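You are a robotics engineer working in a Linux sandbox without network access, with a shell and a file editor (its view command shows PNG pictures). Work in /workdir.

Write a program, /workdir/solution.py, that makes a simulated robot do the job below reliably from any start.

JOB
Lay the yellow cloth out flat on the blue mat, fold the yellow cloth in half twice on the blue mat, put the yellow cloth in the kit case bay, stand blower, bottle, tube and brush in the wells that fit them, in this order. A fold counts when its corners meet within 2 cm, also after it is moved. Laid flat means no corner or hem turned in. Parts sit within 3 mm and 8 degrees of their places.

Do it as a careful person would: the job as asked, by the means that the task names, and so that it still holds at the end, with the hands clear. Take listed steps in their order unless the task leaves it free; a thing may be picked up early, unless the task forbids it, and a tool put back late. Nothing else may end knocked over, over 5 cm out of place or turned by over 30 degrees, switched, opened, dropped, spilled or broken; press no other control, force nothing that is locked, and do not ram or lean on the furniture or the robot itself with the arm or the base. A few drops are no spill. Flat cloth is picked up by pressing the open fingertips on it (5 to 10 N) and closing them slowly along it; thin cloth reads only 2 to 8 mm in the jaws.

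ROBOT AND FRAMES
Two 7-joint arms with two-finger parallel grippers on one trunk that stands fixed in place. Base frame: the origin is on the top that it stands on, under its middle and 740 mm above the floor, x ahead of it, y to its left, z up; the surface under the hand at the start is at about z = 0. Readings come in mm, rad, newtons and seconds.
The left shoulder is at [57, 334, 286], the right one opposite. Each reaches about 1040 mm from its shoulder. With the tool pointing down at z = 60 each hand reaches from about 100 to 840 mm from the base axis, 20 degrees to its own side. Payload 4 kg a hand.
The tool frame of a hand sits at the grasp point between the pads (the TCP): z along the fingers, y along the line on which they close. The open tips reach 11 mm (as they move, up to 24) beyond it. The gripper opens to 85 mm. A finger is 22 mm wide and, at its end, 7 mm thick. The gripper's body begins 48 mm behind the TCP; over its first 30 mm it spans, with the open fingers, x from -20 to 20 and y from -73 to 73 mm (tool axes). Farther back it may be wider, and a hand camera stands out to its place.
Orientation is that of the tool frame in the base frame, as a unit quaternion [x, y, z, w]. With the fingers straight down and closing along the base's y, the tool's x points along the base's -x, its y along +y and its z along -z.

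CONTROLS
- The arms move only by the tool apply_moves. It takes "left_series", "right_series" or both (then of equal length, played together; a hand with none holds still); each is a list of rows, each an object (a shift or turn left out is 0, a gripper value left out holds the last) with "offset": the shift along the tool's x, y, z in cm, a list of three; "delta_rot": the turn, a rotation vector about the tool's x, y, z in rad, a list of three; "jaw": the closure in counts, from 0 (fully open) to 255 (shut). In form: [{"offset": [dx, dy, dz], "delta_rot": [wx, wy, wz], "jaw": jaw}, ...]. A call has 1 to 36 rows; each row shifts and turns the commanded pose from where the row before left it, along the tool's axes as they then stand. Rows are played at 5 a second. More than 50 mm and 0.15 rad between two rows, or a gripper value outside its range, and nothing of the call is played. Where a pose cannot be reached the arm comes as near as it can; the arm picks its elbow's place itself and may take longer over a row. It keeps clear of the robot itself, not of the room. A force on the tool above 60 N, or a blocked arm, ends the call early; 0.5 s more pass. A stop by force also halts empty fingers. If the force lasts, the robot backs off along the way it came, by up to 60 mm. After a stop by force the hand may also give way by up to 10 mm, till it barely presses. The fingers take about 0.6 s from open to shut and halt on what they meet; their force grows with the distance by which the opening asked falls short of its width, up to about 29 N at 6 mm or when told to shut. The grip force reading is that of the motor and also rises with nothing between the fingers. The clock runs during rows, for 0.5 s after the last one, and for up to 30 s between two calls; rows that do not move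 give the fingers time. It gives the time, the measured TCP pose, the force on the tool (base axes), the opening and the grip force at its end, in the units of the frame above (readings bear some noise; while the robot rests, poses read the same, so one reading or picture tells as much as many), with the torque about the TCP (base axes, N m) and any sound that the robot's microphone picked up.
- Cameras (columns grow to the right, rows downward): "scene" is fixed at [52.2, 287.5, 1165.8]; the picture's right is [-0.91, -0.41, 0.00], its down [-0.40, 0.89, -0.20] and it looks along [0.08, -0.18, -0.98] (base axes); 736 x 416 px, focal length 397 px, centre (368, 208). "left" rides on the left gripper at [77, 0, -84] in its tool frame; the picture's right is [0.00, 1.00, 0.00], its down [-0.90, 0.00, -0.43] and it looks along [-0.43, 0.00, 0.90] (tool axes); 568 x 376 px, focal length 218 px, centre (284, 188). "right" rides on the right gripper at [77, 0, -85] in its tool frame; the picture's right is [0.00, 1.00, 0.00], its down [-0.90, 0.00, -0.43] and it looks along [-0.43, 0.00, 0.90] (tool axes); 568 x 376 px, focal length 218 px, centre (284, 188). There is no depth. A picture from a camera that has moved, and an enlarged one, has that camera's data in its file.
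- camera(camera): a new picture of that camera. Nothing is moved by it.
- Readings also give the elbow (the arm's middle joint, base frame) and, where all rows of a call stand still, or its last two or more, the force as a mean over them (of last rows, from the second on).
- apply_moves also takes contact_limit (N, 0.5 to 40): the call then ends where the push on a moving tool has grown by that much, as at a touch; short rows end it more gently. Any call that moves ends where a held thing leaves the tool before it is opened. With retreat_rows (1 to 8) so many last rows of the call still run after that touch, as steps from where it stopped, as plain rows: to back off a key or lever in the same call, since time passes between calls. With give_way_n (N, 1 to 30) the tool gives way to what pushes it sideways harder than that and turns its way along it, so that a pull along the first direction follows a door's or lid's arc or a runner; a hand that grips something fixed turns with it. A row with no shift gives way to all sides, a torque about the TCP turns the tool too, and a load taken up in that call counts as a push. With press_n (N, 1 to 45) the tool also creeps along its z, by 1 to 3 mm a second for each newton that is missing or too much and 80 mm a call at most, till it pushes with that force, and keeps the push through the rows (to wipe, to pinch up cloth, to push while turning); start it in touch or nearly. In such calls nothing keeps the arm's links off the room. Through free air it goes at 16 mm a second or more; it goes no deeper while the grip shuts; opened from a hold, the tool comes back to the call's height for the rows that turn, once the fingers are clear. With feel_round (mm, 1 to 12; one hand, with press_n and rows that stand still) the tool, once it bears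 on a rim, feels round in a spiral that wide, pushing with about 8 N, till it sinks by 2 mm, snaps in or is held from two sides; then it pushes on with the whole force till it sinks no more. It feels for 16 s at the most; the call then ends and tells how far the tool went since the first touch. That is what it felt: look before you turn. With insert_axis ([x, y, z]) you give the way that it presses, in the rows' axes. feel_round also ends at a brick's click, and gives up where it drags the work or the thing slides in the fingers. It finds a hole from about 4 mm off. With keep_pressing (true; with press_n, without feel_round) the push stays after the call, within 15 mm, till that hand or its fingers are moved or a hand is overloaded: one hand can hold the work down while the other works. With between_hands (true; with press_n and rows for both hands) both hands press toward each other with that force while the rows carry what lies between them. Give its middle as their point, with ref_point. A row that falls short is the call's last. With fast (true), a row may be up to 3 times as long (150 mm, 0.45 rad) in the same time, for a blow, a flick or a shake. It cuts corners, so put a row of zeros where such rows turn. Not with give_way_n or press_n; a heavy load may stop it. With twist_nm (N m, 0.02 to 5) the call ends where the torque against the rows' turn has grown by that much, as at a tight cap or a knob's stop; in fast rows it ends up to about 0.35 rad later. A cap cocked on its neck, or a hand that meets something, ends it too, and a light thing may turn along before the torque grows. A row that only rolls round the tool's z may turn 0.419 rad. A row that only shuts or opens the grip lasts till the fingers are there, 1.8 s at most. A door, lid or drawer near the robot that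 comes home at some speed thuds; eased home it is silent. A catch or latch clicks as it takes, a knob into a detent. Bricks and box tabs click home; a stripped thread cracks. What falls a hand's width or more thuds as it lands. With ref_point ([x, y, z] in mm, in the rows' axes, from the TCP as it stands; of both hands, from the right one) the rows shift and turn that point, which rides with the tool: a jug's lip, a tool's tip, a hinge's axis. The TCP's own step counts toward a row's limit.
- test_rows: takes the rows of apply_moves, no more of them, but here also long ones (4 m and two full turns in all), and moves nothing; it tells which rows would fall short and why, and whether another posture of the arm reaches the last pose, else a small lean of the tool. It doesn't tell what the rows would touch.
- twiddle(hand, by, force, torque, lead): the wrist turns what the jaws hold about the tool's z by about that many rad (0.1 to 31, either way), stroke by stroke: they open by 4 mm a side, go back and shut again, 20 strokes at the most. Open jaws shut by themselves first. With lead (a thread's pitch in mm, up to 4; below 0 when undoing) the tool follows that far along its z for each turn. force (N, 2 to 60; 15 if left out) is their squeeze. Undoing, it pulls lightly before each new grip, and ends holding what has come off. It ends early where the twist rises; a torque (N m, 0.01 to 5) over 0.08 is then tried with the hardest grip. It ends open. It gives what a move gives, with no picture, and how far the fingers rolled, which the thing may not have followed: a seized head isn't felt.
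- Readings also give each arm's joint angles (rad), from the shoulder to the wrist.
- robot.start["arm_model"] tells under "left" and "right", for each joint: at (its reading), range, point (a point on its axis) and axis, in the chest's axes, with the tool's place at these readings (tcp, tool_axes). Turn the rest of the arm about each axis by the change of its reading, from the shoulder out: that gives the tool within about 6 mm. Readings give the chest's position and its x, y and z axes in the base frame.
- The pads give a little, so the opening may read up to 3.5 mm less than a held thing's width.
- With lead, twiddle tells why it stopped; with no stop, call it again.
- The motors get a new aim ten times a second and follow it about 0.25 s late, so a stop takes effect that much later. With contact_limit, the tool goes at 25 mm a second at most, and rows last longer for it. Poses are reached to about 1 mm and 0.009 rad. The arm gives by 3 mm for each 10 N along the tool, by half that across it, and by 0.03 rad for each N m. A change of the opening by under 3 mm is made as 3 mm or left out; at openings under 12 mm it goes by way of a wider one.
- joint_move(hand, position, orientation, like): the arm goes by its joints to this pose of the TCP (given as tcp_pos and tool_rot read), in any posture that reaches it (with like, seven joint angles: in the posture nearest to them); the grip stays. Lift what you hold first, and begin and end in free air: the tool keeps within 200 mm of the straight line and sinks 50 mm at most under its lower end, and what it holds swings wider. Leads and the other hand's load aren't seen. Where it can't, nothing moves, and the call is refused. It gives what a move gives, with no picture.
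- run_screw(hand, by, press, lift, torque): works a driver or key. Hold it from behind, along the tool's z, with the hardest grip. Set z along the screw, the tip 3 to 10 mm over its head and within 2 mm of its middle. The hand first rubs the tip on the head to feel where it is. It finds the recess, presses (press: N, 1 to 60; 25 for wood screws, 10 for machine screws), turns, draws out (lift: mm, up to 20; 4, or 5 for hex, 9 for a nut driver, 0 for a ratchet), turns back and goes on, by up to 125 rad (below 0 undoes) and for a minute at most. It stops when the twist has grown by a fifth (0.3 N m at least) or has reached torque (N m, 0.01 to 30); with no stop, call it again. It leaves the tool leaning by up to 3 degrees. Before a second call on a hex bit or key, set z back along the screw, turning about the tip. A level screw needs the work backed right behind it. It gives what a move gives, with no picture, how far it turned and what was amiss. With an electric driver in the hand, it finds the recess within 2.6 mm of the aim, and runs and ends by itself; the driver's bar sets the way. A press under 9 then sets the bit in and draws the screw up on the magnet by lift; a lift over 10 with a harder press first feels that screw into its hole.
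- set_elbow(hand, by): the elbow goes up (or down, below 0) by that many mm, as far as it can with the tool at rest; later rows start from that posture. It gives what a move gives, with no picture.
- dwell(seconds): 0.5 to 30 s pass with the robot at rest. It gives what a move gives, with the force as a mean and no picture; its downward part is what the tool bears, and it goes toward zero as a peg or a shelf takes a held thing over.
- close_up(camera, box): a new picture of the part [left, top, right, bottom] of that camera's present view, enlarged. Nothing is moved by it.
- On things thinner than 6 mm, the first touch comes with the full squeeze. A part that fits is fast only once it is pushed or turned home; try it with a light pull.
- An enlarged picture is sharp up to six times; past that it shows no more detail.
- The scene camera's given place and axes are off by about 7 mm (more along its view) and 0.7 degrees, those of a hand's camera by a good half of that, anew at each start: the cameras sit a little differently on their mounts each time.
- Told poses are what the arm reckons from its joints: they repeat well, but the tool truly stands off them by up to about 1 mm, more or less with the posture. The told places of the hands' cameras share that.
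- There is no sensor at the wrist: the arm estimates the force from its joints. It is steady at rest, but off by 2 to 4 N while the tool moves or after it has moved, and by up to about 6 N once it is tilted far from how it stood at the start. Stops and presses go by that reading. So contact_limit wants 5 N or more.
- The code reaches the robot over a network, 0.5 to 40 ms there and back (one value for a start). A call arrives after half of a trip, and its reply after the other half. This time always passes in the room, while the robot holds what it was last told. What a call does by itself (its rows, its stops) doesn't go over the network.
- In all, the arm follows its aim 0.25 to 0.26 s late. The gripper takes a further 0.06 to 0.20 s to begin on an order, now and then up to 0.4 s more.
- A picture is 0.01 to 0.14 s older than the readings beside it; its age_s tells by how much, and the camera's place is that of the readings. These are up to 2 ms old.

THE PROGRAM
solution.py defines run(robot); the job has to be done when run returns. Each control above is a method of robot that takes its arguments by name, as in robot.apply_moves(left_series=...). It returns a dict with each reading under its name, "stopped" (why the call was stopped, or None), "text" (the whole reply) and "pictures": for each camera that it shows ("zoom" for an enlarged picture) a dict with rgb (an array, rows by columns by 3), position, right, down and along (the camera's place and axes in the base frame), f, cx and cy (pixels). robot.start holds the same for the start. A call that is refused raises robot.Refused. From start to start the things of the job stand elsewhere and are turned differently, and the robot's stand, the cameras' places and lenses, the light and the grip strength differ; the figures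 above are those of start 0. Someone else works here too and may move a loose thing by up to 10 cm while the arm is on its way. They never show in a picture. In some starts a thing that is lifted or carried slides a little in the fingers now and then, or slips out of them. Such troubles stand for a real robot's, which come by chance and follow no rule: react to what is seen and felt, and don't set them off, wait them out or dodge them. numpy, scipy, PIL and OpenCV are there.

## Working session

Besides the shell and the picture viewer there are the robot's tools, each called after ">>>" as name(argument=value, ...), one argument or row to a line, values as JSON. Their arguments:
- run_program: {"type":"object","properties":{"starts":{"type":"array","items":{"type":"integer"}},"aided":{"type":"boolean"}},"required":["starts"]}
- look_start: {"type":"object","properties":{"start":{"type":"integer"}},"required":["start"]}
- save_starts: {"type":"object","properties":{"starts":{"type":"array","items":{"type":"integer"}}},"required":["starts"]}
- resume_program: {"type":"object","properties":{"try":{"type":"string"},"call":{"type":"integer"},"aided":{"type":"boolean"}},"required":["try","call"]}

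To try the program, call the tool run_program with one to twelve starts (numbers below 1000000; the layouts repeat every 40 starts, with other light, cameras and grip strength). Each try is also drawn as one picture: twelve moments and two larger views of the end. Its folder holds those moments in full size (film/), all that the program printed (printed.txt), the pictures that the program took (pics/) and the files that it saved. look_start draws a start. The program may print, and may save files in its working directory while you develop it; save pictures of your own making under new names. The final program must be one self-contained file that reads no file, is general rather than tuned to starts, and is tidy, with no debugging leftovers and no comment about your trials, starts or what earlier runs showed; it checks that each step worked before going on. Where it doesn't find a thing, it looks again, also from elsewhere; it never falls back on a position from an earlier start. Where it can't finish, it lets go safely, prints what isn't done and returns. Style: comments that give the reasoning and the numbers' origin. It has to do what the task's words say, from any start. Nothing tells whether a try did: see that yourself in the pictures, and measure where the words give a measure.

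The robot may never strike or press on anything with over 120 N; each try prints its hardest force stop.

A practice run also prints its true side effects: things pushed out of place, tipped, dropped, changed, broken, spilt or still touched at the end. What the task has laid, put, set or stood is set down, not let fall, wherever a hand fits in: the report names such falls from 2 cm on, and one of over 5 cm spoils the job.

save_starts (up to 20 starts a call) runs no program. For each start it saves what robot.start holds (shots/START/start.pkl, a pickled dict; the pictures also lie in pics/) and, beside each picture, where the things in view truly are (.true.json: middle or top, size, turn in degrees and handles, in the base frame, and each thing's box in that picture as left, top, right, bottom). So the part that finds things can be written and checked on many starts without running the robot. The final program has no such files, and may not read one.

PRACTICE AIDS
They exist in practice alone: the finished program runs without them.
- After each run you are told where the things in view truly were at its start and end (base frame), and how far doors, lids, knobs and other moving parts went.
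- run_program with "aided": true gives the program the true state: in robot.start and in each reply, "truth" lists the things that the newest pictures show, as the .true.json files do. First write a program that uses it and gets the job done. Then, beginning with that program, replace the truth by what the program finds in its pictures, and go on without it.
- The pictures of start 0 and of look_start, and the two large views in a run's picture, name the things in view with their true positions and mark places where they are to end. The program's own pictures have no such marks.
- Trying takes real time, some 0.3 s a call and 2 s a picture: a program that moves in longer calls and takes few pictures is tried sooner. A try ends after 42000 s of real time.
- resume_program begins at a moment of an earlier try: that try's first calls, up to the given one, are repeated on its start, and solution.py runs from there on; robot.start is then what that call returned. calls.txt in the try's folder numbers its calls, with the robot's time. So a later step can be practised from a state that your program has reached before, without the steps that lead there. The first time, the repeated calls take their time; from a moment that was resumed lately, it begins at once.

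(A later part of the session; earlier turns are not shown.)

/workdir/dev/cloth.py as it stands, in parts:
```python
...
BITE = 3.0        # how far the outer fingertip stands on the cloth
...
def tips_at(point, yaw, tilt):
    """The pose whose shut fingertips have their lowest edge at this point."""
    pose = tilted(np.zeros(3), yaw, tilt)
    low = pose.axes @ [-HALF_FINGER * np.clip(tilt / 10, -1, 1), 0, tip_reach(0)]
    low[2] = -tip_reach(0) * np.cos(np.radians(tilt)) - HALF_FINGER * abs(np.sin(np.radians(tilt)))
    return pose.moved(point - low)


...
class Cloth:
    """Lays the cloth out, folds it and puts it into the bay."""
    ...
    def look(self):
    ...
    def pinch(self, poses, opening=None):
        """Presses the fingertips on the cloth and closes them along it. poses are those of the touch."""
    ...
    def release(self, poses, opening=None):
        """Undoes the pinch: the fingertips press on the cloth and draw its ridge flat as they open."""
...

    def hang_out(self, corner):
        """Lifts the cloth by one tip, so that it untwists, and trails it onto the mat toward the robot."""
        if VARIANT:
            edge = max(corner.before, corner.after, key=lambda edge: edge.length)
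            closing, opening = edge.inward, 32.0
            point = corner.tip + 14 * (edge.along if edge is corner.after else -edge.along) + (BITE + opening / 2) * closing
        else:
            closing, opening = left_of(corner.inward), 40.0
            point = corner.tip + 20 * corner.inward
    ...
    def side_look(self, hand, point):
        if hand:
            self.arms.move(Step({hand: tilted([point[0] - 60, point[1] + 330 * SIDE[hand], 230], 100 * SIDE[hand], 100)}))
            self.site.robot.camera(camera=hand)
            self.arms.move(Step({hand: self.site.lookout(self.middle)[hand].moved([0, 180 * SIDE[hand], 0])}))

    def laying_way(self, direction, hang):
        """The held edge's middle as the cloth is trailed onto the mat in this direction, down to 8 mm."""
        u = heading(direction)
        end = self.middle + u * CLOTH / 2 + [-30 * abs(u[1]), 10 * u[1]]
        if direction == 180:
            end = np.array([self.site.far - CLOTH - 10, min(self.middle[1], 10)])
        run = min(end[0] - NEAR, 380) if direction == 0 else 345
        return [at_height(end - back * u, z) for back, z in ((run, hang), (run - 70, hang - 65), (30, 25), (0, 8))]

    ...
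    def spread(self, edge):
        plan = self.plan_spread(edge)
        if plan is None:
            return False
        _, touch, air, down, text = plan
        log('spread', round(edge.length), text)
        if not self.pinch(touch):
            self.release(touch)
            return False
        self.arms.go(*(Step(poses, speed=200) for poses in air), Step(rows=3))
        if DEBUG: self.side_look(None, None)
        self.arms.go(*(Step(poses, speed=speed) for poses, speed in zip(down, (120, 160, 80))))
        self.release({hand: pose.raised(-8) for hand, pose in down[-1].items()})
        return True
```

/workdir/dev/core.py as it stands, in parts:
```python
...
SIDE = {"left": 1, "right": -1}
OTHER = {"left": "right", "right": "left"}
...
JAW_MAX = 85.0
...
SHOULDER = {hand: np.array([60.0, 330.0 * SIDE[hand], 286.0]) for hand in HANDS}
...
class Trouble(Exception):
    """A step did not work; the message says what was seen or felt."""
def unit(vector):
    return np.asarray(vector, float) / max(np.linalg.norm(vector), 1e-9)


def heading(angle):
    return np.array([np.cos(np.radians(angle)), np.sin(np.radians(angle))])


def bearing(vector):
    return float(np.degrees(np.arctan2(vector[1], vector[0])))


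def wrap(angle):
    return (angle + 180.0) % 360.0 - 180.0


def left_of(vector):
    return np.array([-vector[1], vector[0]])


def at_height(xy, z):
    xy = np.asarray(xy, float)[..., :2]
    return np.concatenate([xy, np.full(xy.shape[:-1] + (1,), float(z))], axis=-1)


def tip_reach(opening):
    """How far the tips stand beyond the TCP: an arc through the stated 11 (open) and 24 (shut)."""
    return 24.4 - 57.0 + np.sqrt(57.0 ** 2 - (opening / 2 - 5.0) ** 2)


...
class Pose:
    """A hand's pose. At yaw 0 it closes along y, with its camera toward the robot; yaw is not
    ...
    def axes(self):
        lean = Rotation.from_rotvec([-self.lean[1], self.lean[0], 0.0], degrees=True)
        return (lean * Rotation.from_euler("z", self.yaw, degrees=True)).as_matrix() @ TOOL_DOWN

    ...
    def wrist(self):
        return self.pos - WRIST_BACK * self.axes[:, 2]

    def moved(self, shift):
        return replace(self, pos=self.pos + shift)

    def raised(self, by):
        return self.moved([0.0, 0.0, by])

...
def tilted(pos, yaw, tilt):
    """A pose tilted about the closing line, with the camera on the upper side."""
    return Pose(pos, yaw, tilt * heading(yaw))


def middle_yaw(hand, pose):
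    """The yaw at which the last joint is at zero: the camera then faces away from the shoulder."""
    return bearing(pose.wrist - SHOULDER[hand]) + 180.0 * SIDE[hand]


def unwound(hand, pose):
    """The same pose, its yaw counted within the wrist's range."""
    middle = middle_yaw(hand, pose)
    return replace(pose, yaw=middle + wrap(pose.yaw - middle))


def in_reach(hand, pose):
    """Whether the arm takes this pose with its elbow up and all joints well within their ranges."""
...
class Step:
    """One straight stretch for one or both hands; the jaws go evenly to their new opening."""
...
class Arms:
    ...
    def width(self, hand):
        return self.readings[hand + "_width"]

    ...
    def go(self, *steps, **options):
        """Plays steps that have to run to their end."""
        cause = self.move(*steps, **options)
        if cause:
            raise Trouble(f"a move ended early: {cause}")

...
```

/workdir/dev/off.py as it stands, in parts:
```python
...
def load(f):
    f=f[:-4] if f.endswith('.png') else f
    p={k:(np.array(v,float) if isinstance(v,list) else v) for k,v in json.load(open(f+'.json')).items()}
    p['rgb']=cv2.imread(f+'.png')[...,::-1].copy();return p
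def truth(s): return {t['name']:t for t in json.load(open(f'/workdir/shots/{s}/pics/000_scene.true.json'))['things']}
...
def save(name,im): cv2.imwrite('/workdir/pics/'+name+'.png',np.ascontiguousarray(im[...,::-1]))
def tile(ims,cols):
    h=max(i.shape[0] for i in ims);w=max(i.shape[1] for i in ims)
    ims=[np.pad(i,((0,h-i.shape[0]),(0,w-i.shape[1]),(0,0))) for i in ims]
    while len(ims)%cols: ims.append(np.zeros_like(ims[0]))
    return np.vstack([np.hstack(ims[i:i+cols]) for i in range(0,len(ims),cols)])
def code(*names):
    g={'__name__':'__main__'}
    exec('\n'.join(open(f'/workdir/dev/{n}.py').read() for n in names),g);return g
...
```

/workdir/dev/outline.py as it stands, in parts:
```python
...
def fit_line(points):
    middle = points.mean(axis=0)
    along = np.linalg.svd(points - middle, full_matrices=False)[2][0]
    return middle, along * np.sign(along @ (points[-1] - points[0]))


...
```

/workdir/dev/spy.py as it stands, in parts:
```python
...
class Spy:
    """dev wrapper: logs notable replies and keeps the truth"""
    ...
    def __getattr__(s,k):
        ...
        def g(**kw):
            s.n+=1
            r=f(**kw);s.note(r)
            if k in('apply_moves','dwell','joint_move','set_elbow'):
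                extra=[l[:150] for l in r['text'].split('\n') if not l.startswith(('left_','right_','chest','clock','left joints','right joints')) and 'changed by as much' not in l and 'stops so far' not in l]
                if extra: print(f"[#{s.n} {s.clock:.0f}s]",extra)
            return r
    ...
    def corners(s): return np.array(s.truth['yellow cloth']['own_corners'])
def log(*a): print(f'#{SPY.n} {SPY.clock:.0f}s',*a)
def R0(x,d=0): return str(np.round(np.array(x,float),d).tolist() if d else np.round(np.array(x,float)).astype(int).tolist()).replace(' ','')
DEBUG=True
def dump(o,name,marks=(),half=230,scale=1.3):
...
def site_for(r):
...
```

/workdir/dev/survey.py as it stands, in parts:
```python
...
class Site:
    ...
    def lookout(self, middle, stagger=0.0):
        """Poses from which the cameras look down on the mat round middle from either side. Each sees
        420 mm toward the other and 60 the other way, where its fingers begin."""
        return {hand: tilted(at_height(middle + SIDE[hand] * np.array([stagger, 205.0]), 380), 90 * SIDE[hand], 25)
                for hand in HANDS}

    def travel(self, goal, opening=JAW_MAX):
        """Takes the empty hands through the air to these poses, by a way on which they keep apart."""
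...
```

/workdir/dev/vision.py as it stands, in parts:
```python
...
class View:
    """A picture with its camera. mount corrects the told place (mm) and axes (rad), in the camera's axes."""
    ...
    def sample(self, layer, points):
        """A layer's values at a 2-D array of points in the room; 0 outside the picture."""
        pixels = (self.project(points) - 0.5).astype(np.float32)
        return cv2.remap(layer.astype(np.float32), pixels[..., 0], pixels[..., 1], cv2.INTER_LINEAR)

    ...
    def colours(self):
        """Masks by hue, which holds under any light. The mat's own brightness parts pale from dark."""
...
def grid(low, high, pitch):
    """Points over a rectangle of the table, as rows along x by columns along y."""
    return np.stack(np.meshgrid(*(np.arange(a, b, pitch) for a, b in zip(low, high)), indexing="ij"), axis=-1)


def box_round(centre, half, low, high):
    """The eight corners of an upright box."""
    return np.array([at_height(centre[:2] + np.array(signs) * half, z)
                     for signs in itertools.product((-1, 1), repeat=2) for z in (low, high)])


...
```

View /workdir/pics/a.png

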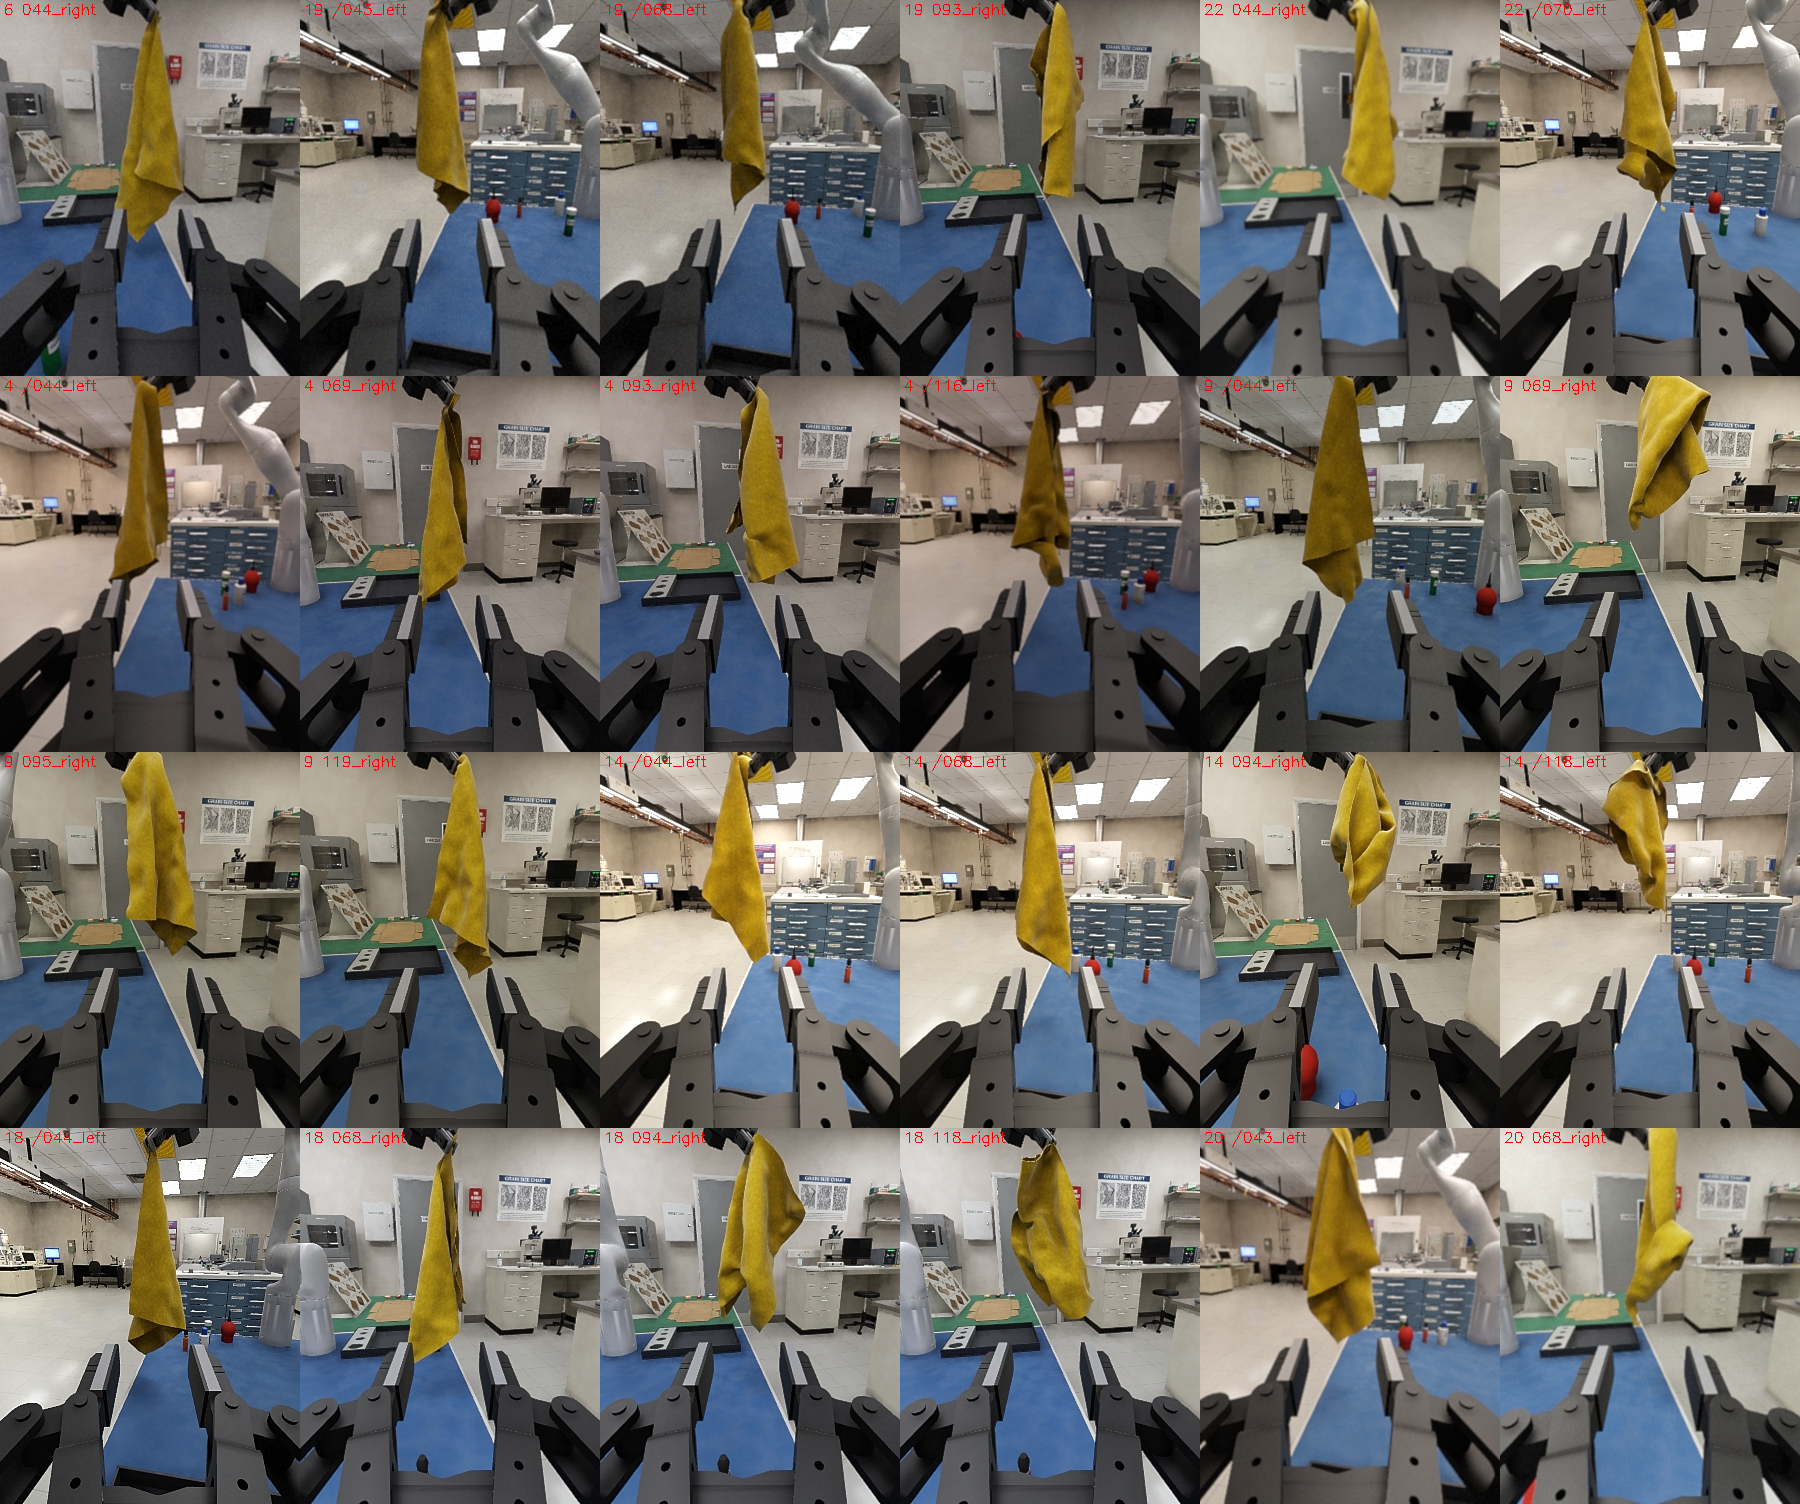

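```bash
cd /workdir/dev
cat > hang.py <<'EOF'
# ---------------------------------------------------------------- the hanging cloth

HANG_Z = 505.0  # of the holding fingertips: the cloth's diagonal then ends 90 above the mat


def turned(points, angle):
    """Points turned about the upright through the origin."""
    return np.asarray(points) @ Rotation.from_euler("z", angle, degrees=True).as_matrix().T


class Drape:
    """The room that the hanging cloth takes, carved from pictures at several turns of the holding hand.
    Its points count from the grip, and stand as they do at yaw 0."""

    def __init__(self, grip, views):
        pitch = 3.0
        flat = grid((-130, -130), (131, 131), pitch).reshape(-1, 2)
        self.levels = np.arange(-460.0, -130.0, pitch)
        points = np.array([at_height(flat, z) for z in self.levels])
        misses = np.zeros(points.shape[:2], int)
        for yaw, view in views.items():
            yellow = cv2.dilate(view.colours["yellow"].astype(np.uint8), np.ones((3, 3), np.uint8))
            misses += view.sample(yellow, grip + turned(points, yaw)) < 0.5
        self.points = points[misses <= 1]  # the cloth sways a little, so one view may disagree
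        if len(self.points) < 100:
            raise Trouble("no cloth hangs from the hand")
        self.length = -np.sort(self.points[:, 2])[3]

    def slice(self, depth, half=4.0):
        return self.points[np.abs(self.points[:, 2] + depth) < half, :2]
EOF
python3 - <<'EOF'
s=open('cloth.py').read()
a=s.index('    def hang_out');b=s.index('    def laying_way')
s=s[:a]+'''    def take_tip(self, corner):
        """Pinches up a tip of the heap with one hand. Returns that hand, or None."""
        if VARIANT:
            edge = max(corner.before, corner.after, key=lambda edge: edge.length)
            closing, opening = edge.inward, 32.0
            point = corner.tip + 14 * (edge.along if edge is corner.after else -edge.along) + (BITE + opening / 2) * closing
        else:
            closing, opening = left_of(corner.inward), 40.0
            point = corner.tip + 20 * corner.inward
        options = [(hand, unwound(hand, tips_at(at_height(point, 0), bearing(closing) + side, tilt)))
                   for hand in HANDS for tilt in (0, 15, 30) for side in (90, -90)]
        hand, pose = min((option for option in options if in_reach(*option)),
                         key=lambda o: np.linalg.norm(o[1].lean) + 0.1 * abs(o[1].yaw - 100 * SIDE[o[0]]) - 0.05 * SIDE[o[0]] * point[1])
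        aside = self.site.lookout(self.middle)[OTHER[hand]].moved([0, -180 * SIDE[hand], 0])
        self.site.travel({OTHER[hand]: aside})
        if not self.pinch({hand: pose}, opening):
            self.release({hand: pose}, opening)
            return None
        self.arms.go(Step({hand: pose.raised(150)}, speed=150))
        return hand

    def grip_point(self, hand):
        return np.array([350.0, 90.0 * SIDE[hand], HANG_Z])

    def holding(self, hand, yaw):
        """The pose in which a hand lets the cloth hang; leaning toward its shoulder spares its wrist."""
        pose = Pose(np.zeros(3), yaw, 15 * unit((SHOULDER[hand] - self.grip_point(hand))[:2]))
        return pose.moved(self.grip_point(hand) - tip_reach(0) * pose.axes[:, 2])

    def beside(self, hand, point, back, tilt):
        """The pose in which a hand points at this point from its own side of the table, back short of it."""
        pose = tilted(point, 90 * SIDE[hand], tilt)
        return pose.moved(-back * pose.axes[:, 2])

    def scan(self, hand):
        """Hangs the cloth from this hand and turns it before the other one's camera."""
        other, grip = OTHER[hand], self.grip_point(hand)
        yaws = middle_yaw(hand, self.holding(hand, 0)) + np.arange(-150, 151, 30)
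        if abs(yaws[0] - self.arms.aim[hand].yaw) > abs(yaws[-1] - self.arms.aim[hand].yaw):
            yaws = yaws[::-1]
        self.arms.go(Step({hand: self.holding(hand, yaws[0]),
                           other: self.beside(other, at_height(grip, 200), 300, 80)}, {other: JAW_MAX}, speed=160), Step(rows=5))
        views = {}
        for yaw in yaws:
            self.arms.go(Step({hand: self.holding(hand, yaw)}), Step(rows=2))
            views[yaw] = self.site.eyes.look(other, box_round(grip, 100, HANG_Z - 450, HANG_Z - 130))
        if DEBUG: dump_scan(grip, views)
        return Drape(grip, views)

    def snatch(self, hand, point, facing, tilt):
        """Turns the cloth that this hand holds till its direction facing points at the other hand,
        which then takes it at this point (both as a Drape counts them)."""
        other, middle = OTHER[hand], middle_yaw(hand, self.holding(hand, 0))
        yaw = middle + np.clip(wrap(90 * SIDE[other] - facing - middle), -155, 155)
        target = self.grip_point(hand) + turned(point, yaw)
        self.arms.go(Step({hand: self.holding(hand, yaw), other: self.beside(other, target, 110, tilt)}, {other: 60}), Step(rows=4))
        if DEBUG: self.site.robot.camera(camera=other)
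        self.arms.go(Step({other: self.beside(other, target, tip_reach(0), tilt)}, speed=80), Step(jaws={other: 0}, rows=4), Step(rows=1))
        if DEBUG: self.site.robot.camera(camera=other)
        log('snatch', R0(target), self.arms.width(other))
        return self.arms.width(other) > 0.25

    def hand_over(self, hand, drape):
        """Passes the cloth to the other hand by its lowest tip, which is a corner."""
        other, section = OTHER[hand], drape.slice(drape.length - 20)
        middle, along = fit_line(section)
        along *= np.sign(along @ heading(90 * SIDE[other] - middle_yaw(hand, self.holding(hand, 0))))
        if not self.snatch(hand, at_height(middle - 12 * along, 20 - drape.length), bearing(along), 75):
            return False
        # The hands trade heights well apart, so that the end which is let go has no way to fall.
        reach = 0.6 * drape.length
        x = self.grip_point(hand)[0]
        level = {h: tips_at([x, SIDE[h] * max(reach, 200) / 2, 330], 90 * SIDE[h], 45) for h in HANDS}
        self.arms.go(Step({other: self.arms.aim[other].moved([0, SIDE[other] * 120, 90]), hand: self.arms.aim[hand].raised(-50)}),
                     Step(level),
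                     Step({hand: level[hand].moved([0, SIDE[hand] * 20, -150]), other: level[other].moved([0, 0, 60])}),
                     Step(jaws={hand: 50}, rows=2),
                     Step({hand: self.beside(hand, at_height(self.grip_point(other), 200), 300, 80), other: level[other].moved([0, 0, 150])}))
        return True

'''+s[b:]
s=s.replace("        if DEBUG: self.side_look(None, None)\n","")
open('cloth.py','w').write(s)
s=open('spy.py').read()
s=s.replace("and 'stops so far' not in l]","and 'so far' not in l]")
s+='''
NS=[0]
def dump_scan(grip,views):
    pickle.dump((grip,[(y,v.camera,dict(v.picture),SITE.eyes.mounts[v.camera]) for y,v in views.items()],SPY.truth.get('yellow cloth')),open(f'scan{NS[0]}.pkl','wb'));NS[0]+=1
'''
open('spy.py','w').write(s)
EOF
cat > e9.py <<'EOF'
def run(robot):
    global VARIANT
    r=Spy(robot);s=site_for(r);c=Cloth(s)
    VARIANT=int(r.truth['air blower']['centre'][1])%2
    for k in range(2):
        o=c.look()
        q=max(o.corners,key=lambda q:min(q.before.length,q.after.length,50)-abs(q.angle-75)-3*q.gap);dump(o,f'o{k}',[q.tip])
        h=c.take_tip(q)
        if h: break
    for k in range(3):
        d=c.scan(h);log(h,'length',d.length,R0(c.grip_point(h)[2]-SPY.corners()[:,2]),[R0(s.arms.readings[h+'_elbow']) for h in HANDS])
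        if k<2 and c.hand_over(h,d): h=OTHER[h]
EOF
../mk core vision survey outline hang cloth spy e9
```

```text
(no output)
```

>>> run_program(
  starts=[6,20,19,9,14,22],
  aided=true,
)

```text
start 6: the program ran to its end; ended at 161 s after 115 calls; force stops 0; side effects: oc cloth is still touched; picture: runs/014_start6/film.png
truly, at the start (base frame, mm): yellow cloth middle [315.0, 42.0, 19.0], its own corners [[336.0, -80.0, 13.0], [301.0, 7.0, 1.0], [380.0, 123.0, 1.0], [253.0, 9.0, 11.0]], 22% lying open; blue mat top [235.0, 60.0, 0.0], turned 90.0 degrees; kit case bay top [377.0, 360.0, 4.0], turned 90.0 degrees; air blower middle [221.0, -201.0, 58.0], turned -140.0 degrees; lens fluid bottle middle [385.0, -224.0, 40.0], turned -7.0 degrees; swab tube middle [321.0, -176.0, 40.0], turned 85.0 degrees; lens brush middle [290.0, -248.0, 37.0], turned 128.0 degrees; kit case middle [345.0, 360.0, 14.0], turned 90.0 degrees
truly, at the end (base frame, mm): yellow cloth middle [341.0, 116.0, 378.0], its own corners [[330.0, 132.0, 161.0], [314.0, 153.0, 341.0], [399.0, 73.0, 464.0], [282.0, 116.0, 351.0]], 8% lying open; blue mat top [235.0, 60.0, 0.0], turned 90.0 degrees; kit case bay top [377.0, 360.0, 4.0], turned 90.0 degrees; air blower middle [221.0, -201.0, 58.0], turned -140.0 degrees; lens fluid bottle middle [385.0, -224.0, 40.0], turned -7.0 degrees; swab tube middle [321.0, -176.0, 40.0], turned 85.0 degrees; lens brush middle [290.0, -248.0, 37.0], turned 128.0 degrees
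truly, parts that move: brown shipping box lid flap turns from 90 (shut) to 0 (open) degrees: 0 at the start, 0 to 0 on the way, 0 at the end; brown shipping box lid turns from 90 (shut) to 0 (open) degrees: 0 at the start, 0 to 0 on the way, 0 at the end; brown shipping box right lid wing turns from 90 (shut) to 0 (open) degrees: 0 at the start, 0 to 0 on the way, 0 at the end; brown shipping box left lid wing turns from 90 (shut) to 0 (open) degrees: 0 at the start, 0 to 0 on the way, 0 at the end
#35 31s pinch {'left': (2.0, 8.9)}
#59 56s left length 376.0 [401,265,8,264] ['[43,308,706]', '[141,-730,387]']
#63 80s snatch [358,88,149] 2.4
#87 108s right length 316.0 [-29,230,345,231] ['[141,732,380]', '[68,-339,707]']
#91 134s snatch [328,-125,209] 2.0
#115 161s left length 316.0 [344,164,41,154] ['[68,339,707]', '[214,-593,576]']

start 20: the program ran to its end; ended at 156 s after 115 calls; force stops 0; side effects: oc cloth is still touched; picture: runs/014_start20/film.png
truly, at the start (base frame, mm): yellow cloth middle [283.0, 7.0, 20.0], its own corners [[276.0, -119.0, 11.0], [251.0, -23.0, 7.0], [356.0, 127.0, 3.0], [249.0, -24.0, 64.0]], 21% lying open; blue mat top [235.0, 60.0, 0.0], turned 90.0 degrees; kit case bay top [377.0, 360.0, 4.0], turned 90.0 degrees; air blower middle [337.0, -204.0, 58.0], turned 3.0 degrees; lens fluid bottle middle [212.0, -262.0, 40.0], turned -123.0 degrees; swab tube middle [339.0, -299.0, 40.0], turned -65.0 degrees; lens brush middle [266.0, -268.0, 37.0], turned 57.0 degrees; kit case middle [345.0, 360.0, 14.0], turned 90.0 degrees
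truly, at the end (base frame, mm): yellow cloth middle [340.0, -120.0, 363.0], its own corners [[369.0, -56.0, 502.0], [368.0, -87.0, 333.0], [327.0, -166.0, 172.0], [337.0, -108.0, 248.0]], 12% lying open; blue mat top [235.0, 60.0, 0.0], turned 90.0 degrees; kit case bay top [377.0, 360.0, 4.0], turned 90.0 degrees; air blower middle [337.0, -204.0, 58.0], turned 3.0 degrees; lens fluid bottle middle [212.0, -262.0, 40.0], turned -123.0 degrees; swab tube middle [339.0, -299.0, 40.0], turned -65.0 degrees; lens brush middle [266.0, -268.0, 37.0], turned 57.0 degrees; kit case middle [345.0, 360.0, 14.0], turned 90.0 degrees
truly, parts that move: brown shipping box lid flap turns from 90 (shut) to 0 (open) degrees: 0 at the start, 0 to 0 on the way, 0 at the end; brown shipping box lid turns from 90 (shut) to 0 (open) degrees: 0 at the start, 0 to 0 on the way, 0 at the end; brown shipping box right lid wing turns from 90 (shut) to 0 (open) degrees: 0 at the start, 0 to 0 on the way, 0 at the end; brown shipping box left lid wing turns from 90 (shut) to 0 (open) degrees: 0 at the start, 0 to 0 on the way, 0 at the end
#35 31s pinch {'right': (2.0, 6.9)}
#59 56s right length 370.0 [-23,219,378,271] ['[257,518,606]', '[70,-341,706]']
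#63 76s snatch [339,-74,155] 1.7
#87 105s left length 334.0 [353,253,2,213] ['[14,158,667]', '[215,-585,582]']
#91 125s snatch [364,81,191] 1.7
#115 156s right length 289.0 [3,172,333,257] ['[149,737,227]', '[61,-336,707]']

start 19: the program ran to its end; ended at 148 s after 115 calls; force stops 0; side effects: oc cloth is still touched; picture: runs/014_start19/film.png
truly, at the start (base frame, mm): yellow cloth middle [232.0, 46.0, 17.0], its own corners [[283.0, -97.0, 1.0], [231.0, 4.0, 1.0], [234.0, 138.0, 1.0], [238.0, 13.0, 49.0]], 24% lying open; blue mat top [235.0, 60.0, 0.0], turned 90.0 degrees; kit case bay top [377.0, 360.0, 4.0], turned 90.0 degrees; air blower middle [385.0, -205.0, 58.0], turned -162.0 degrees; lens fluid bottle middle [161.0, -302.0, 40.0], turned -24.0 degrees; swab tube middle [178.0, -149.0, 40.0], turned -163.0 degrees; lens brush middle [298.0, -253.0, 37.0], turned 70.0 degrees; kit case middle [345.0, 360.0, 14.0], turned 90.0 degrees
truly, at the end (base frame, mm): yellow cloth middle [334.0, -115.0, 363.0], its own corners [[379.0, -34.0, 493.0], [380.0, -148.0, 235.0], [343.0, -99.0, 175.0], [349.0, -35.0, 358.0]], 12% lying open; blue mat top [235.0, 60.0, 0.0], turned 90.0 degrees; kit case bay top [377.0, 360.0, 4.0], turned 90.0 degrees; air blower middle [385.0, -205.0, 58.0], turned -162.0 degrees; lens fluid bottle middle [161.0, -302.0, 40.0], turned -24.0 degrees; swab tube middle [178.0, -149.0, 40.0], turned -163.0 degrees; lens brush middle [298.0, -253.0, 37.0], turned 70.0 degrees; kit case middle [345.0, 360.0, 14.0], turned 90.0 degrees
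truly, parts that move: brown shipping box lid flap turns from 90 (shut) to 0 (open) degrees: 0 at the start, 0 to 0 on the way, 0 at the end; brown shipping box lid turns from 90 (shut) to 0 (open) degrees: 0 at the start, 0 to 0 on the way, 0 at the end; brown shipping box right lid wing turns from 90 (shut) to 0 (open) degrees: 0 at the start, 0 to 0 on the way, 0 at the end; brown shipping box left lid wing turns from 90 (shut) to 0 (open) degrees: 0 at the start, 0 to 0 on the way, 0 at the end
#35 36s pinch {'right': (2.1, 9.3)}
#59 60s right length 379.0 [6,272,396,254] ['[206,603,571]', '[65,-340,707]']
#63 71s snatch [308,-93,146] 1.7
#87 100s left length 334.0 [379,274,21,219] ['[12,165,670]', '[142,-742,261]']
#91 120s snatch [313,61,191] 1.7
#115 148s right length 292.0 [12,270,330,147] ['[140,741,325]', '[69,-340,706]']

start 9: the program ran to its end; ended at 163 s after 115 calls; force stops 0; side effects: oc cloth is still touched; picture: runs/014_start9/film.png
truly, at the start (base frame, mm): yellow cloth middle [304.0, 16.0, 18.0], its own corners [[306.0, -109.0, 1.0], [266.0, -16.0, 11.0], [333.0, 63.0, 2.0], [362.0, 23.0, 50.0]], 22% lying open; blue mat top [235.0, 60.0, 0.0], turned 90.0 degrees; kit case bay top [377.0, 360.0, 4.0], turned 90.0 degrees; air blower middle [147.0, -138.0, 58.0], turned 155.0 degrees; lens fluid bottle middle [365.0, -323.0, 40.0], turned 116.0 degrees; swab tube middle [263.0, -244.0, 40.0], turned -110.0 degrees; lens brush middle [350.0, -198.0, 37.0], turned 56.0 degrees; kit case middle [345.0, 360.0, 14.0], turned 90.0 degrees
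truly, at the end (base frame, mm): yellow cloth middle [344.0, -108.0, 338.0], its own corners [[385.0, -29.0, 481.0], [346.0, -110.0, 211.0], [316.0, -85.0, 146.0], [370.0, -150.0, 330.0]], 10% lying open; blue mat top [235.0, 60.0, 0.0], turned 90.0 degrees; kit case bay top [377.0, 360.0, 4.0], turned 90.0 degrees; air blower middle [147.0, -138.0, 58.0], turned 155.0 degrees; lens fluid bottle middle [365.0, -323.0, 40.0], turned 116.0 degrees; swab tube middle [263.0, -244.0, 40.0], turned -110.0 degrees; lens brush middle [350.0, -198.0, 37.0], turned 56.0 degrees; kit case middle [345.0, 360.0, 14.0], turned 90.0 degrees
truly, parts that move: brown shipping box lid flap turns from 90 (shut) to 0 (open) degrees: 0 at the start, 0 to 0 on the way, 0 at the end; brown shipping box lid turns from 90 (shut) to 0 (open) degrees: 0 at the start, 0 to 0 on the way, 0 at the end; brown shipping box right lid wing turns from 90 (shut) to 0 (open) degrees: 0 at the start, 0 to 0 on the way, 0 at the end; brown shipping box left lid wing turns from 90 (shut) to 0 (open) degrees: 0 at the start, 0 to 0 on the way, 0 at the end
#35 39s pinch {'right': (5.2, 6.9)}
#59 64s right length 319.0 [47,233,339,200] ['[193,628,551]', '[62,-335,707]']
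#63 87s snatch [363,-78,206] 1.7
#87 116s left length 304.0 [308,233,-38,198] ['[65,335,707]', '[302,-446,610]']
#91 132s snatch [349,122,221] 2.1
#115 163s right length 334.0 [24,294,359,175] ['[298,450,612]', '[63,-335,707]']

start 14: the program ran to its end; ended at 139 s after 114 calls; force stops 0; side effects: oc cloth is still touched; picture: runs/014_start14/film.png
truly, at the start (base frame, mm): yellow cloth middle [241.0, 30.0, 20.0], its own corners [[245.0, -88.0, 1.0], [227.0, 0.0, 11.0], [276.0, 157.0, 1.0], [225.0, 10.0, 47.0]], 19% lying open; blue mat top [235.0, 60.0, 0.0], turned 90.0 degrees; kit case bay top [377.0, 360.0, 4.0], turned 90.0 degrees; air blower middle [390.0, -135.0, 58.0], turned 34.0 degrees; lens fluid bottle middle [441.0, -220.0, 40.0], turned 33.0 degrees; swab tube middle [324.0, -277.0, 40.0], turned 137.0 degrees; lens brush middle [232.0, -165.0, 37.0], turned 56.0 degrees; kit case middle [345.0, 360.0, 14.0], turned 90.0 degrees
truly, at the end (base frame, mm): yellow cloth middle [325.0, -91.0, 354.0], its own corners [[400.0, -71.0, 488.0], [360.0, -121.0, 331.0], [353.0, -73.0, 163.0], [343.0, -116.0, 236.0]], 9% lying open; blue mat top [235.0, 60.0, 0.0], turned 90.0 degrees; kit case bay top [377.0, 360.0, 4.0], turned 90.0 degrees; air blower middle [390.0, -135.0, 58.0], turned 34.0 degrees; lens fluid bottle middle [441.0, -220.0, 40.0], turned 33.0 degrees; swab tube middle [324.0, -277.0, 40.0], turned 137.0 degrees; lens brush middle [232.0, -165.0, 37.0], turned 56.0 degrees; kit case middle [345.0, 360.0, 14.0], turned 90.0 degrees
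truly, parts that move: brown shipping box lid flap turns from 90 (shut) to 0 (open) degrees: 0 at the start, 0 to 0 on the way, 0 at the end; brown shipping box lid turns from 90 (shut) to 0 (open) degrees: 0 at the start, 0 to 0 on the way, 0 at the end; brown shipping box right lid wing turns from 90 (shut) to 0 (open) degrees: 0 at the start, 0 to 0 on the way, 0 at the end; brown shipping box left lid wing turns from 90 (shut) to 0 (open) degrees: 0 at the start, 0 to 0 on the way, 0 at the end
#35 31s pinch {'left': (2.7, 6.3)}
#59 55s left length 325.0 [363,263,2,218] ['[13,157,667]', '[141,-731,387]']
#63 80s snatch [390,115,200] 1.5
#87 108s right length 298.0 [19,169,336,261] ['[141,743,272]', '[67,-339,707]']
#91 116s snatch [392,-129,227] 0.0
#114 139s right length 322.0 [17,174,342,269] ['[139,743,272]', '[160,-399,689]']

start 22: the program ran to its end; ended at 150 s after 115 calls; force stops 0; side effects: oc cloth is still touched; picture: runs/014_start22/film.png
truly, at the start (base frame, mm): yellow cloth middle [237.0, 47.0, 20.0], its own corners [[214.0, -73.0, 1.0], [209.0, 23.0, 12.0], [309.0, 171.0, 1.0], [198.0, 21.0, 28.0]], 17% lying open; blue mat top [235.0, 60.0, 0.0], turned 90.0 degrees; kit case bay top [377.0, 360.0, 4.0], turned 90.0 degrees; air blower middle [314.0, -291.0, 58.0], turned 31.0 degrees; lens fluid bottle middle [206.0, -138.0, 40.0], turned 60.0 degrees; swab tube middle [307.0, -122.0, 40.0], turned -112.0 degrees; lens brush middle [395.0, -195.0, 37.0], turned 81.0 degrees; kit case middle [345.0, 360.0, 14.0], turned 90.0 degrees; brown shipping box lid flap middle [315.0, 643.0, 2.0], turned to 0.0 degrees (shut 90.0, open 0.0)
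truly, at the end (base frame, mm): yellow cloth middle [334.0, 124.0, 361.0], its own corners [[378.0, 163.0, 165.0], [364.0, 68.0, 313.0], [355.0, 61.0, 532.0], [310.0, 161.0, 271.0]], 9% lying open; blue mat top [235.0, 60.0, 0.0], turned 90.0 degrees; kit case bay top [377.0, 360.0, 4.0], turned 90.0 degrees; air blower middle [314.0, -291.0, 58.0], turned 31.0 degrees; lens fluid bottle middle [206.0, -138.0, 40.0], turned 60.0 degrees; swab tube middle [307.0, -122.0, 40.0], turned -112.0 degrees; lens brush middle [395.0, -195.0, 37.0], turned 81.0 degrees
truly, parts that move: brown shipping box lid flap turns from 90 (shut) to 0 (open) degrees: 0 at the start, 0 to 0 on the way, 0 at the end; brown shipping box lid turns from 90 (shut) to 0 (open) degrees: 0 at the start, 0 to 0 on the way, 0 at the end; brown shipping box right lid wing turns from 90 (shut) to 0 (open) degrees: 0 at the start, 0 to 0 on the way, 0 at the end; brown shipping box left lid wing turns from 90 (shut) to 0 (open) degrees: 0 at the start, 0 to 0 on the way, 0 at the end
#35 32s pinch {'left': (1.5, 12.8)}
#59 57s left length 316.0 [341,294,2,157] ['[20,260,699]', '[173,-709,141]']
#63 77s snatch [338,53,209] 1.5
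#87 107s right length 355.0 [-57,244,369,227] ['[138,742,327]', '[71,-341,706]']
#91 119s snatch [347,-109,170] 1.5
#115 150s left length 304.0 [340,191,-27,234] ['[68,340,707]', '[248,-531,604]']
```

```bash
cd /workdir/dev; cat > t4.py <<'EOF'
from off import *
import pickle,sys
G=code('core','vision','outline','hang');globals().update({k:v for k,v in G.items() if not k.startswith('__')})
def load_scan(f):
    grip,vs,T=pickle.load(open(f,'rb'));return grip,{y:View(c,p,m) for y,c,p,m in vs},T
def side(grip,v,sc=.8,half=105):
    d=unit((grip-v.position)[:2]);r=-left_of(d)
    zs=np.arange(-100,-450,-1/sc);us=np.arange(-half,half,1/sc)
    P=grip+np.dstack([us[None]*r[0]+0*zs[:,None],us[None]*r[1]+0*zs[:,None],zs[:,None]+0*us])
    im=np.dstack([v.sample(v.picture['rgb'][...,k],P) for k in range(3)]).astype(np.uint8).copy()
    im[::4,im.shape[1]//2]=(255,0,0);im[int(200*sc),::4]=(255,0,0)
    return im,P
if __name__=='__main__':
  ims=[]
  for f in sys.argv[1:]:
    grip,V,T=load_scan(f)
    for y,v in V.items():
        im,P=side(grip,v);cv2.putText(im,f'{y:.0f}',(3,14),0,.5,(255,0,0),1);ims.append(im)
  save('a',tile(ims,11))
EOF
python3 t4.py ../runs/014_start{6,20,19,14,22}/scan0.pkl ../runs/014_start6/scan1.pkl
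```

```text
(no output)
```

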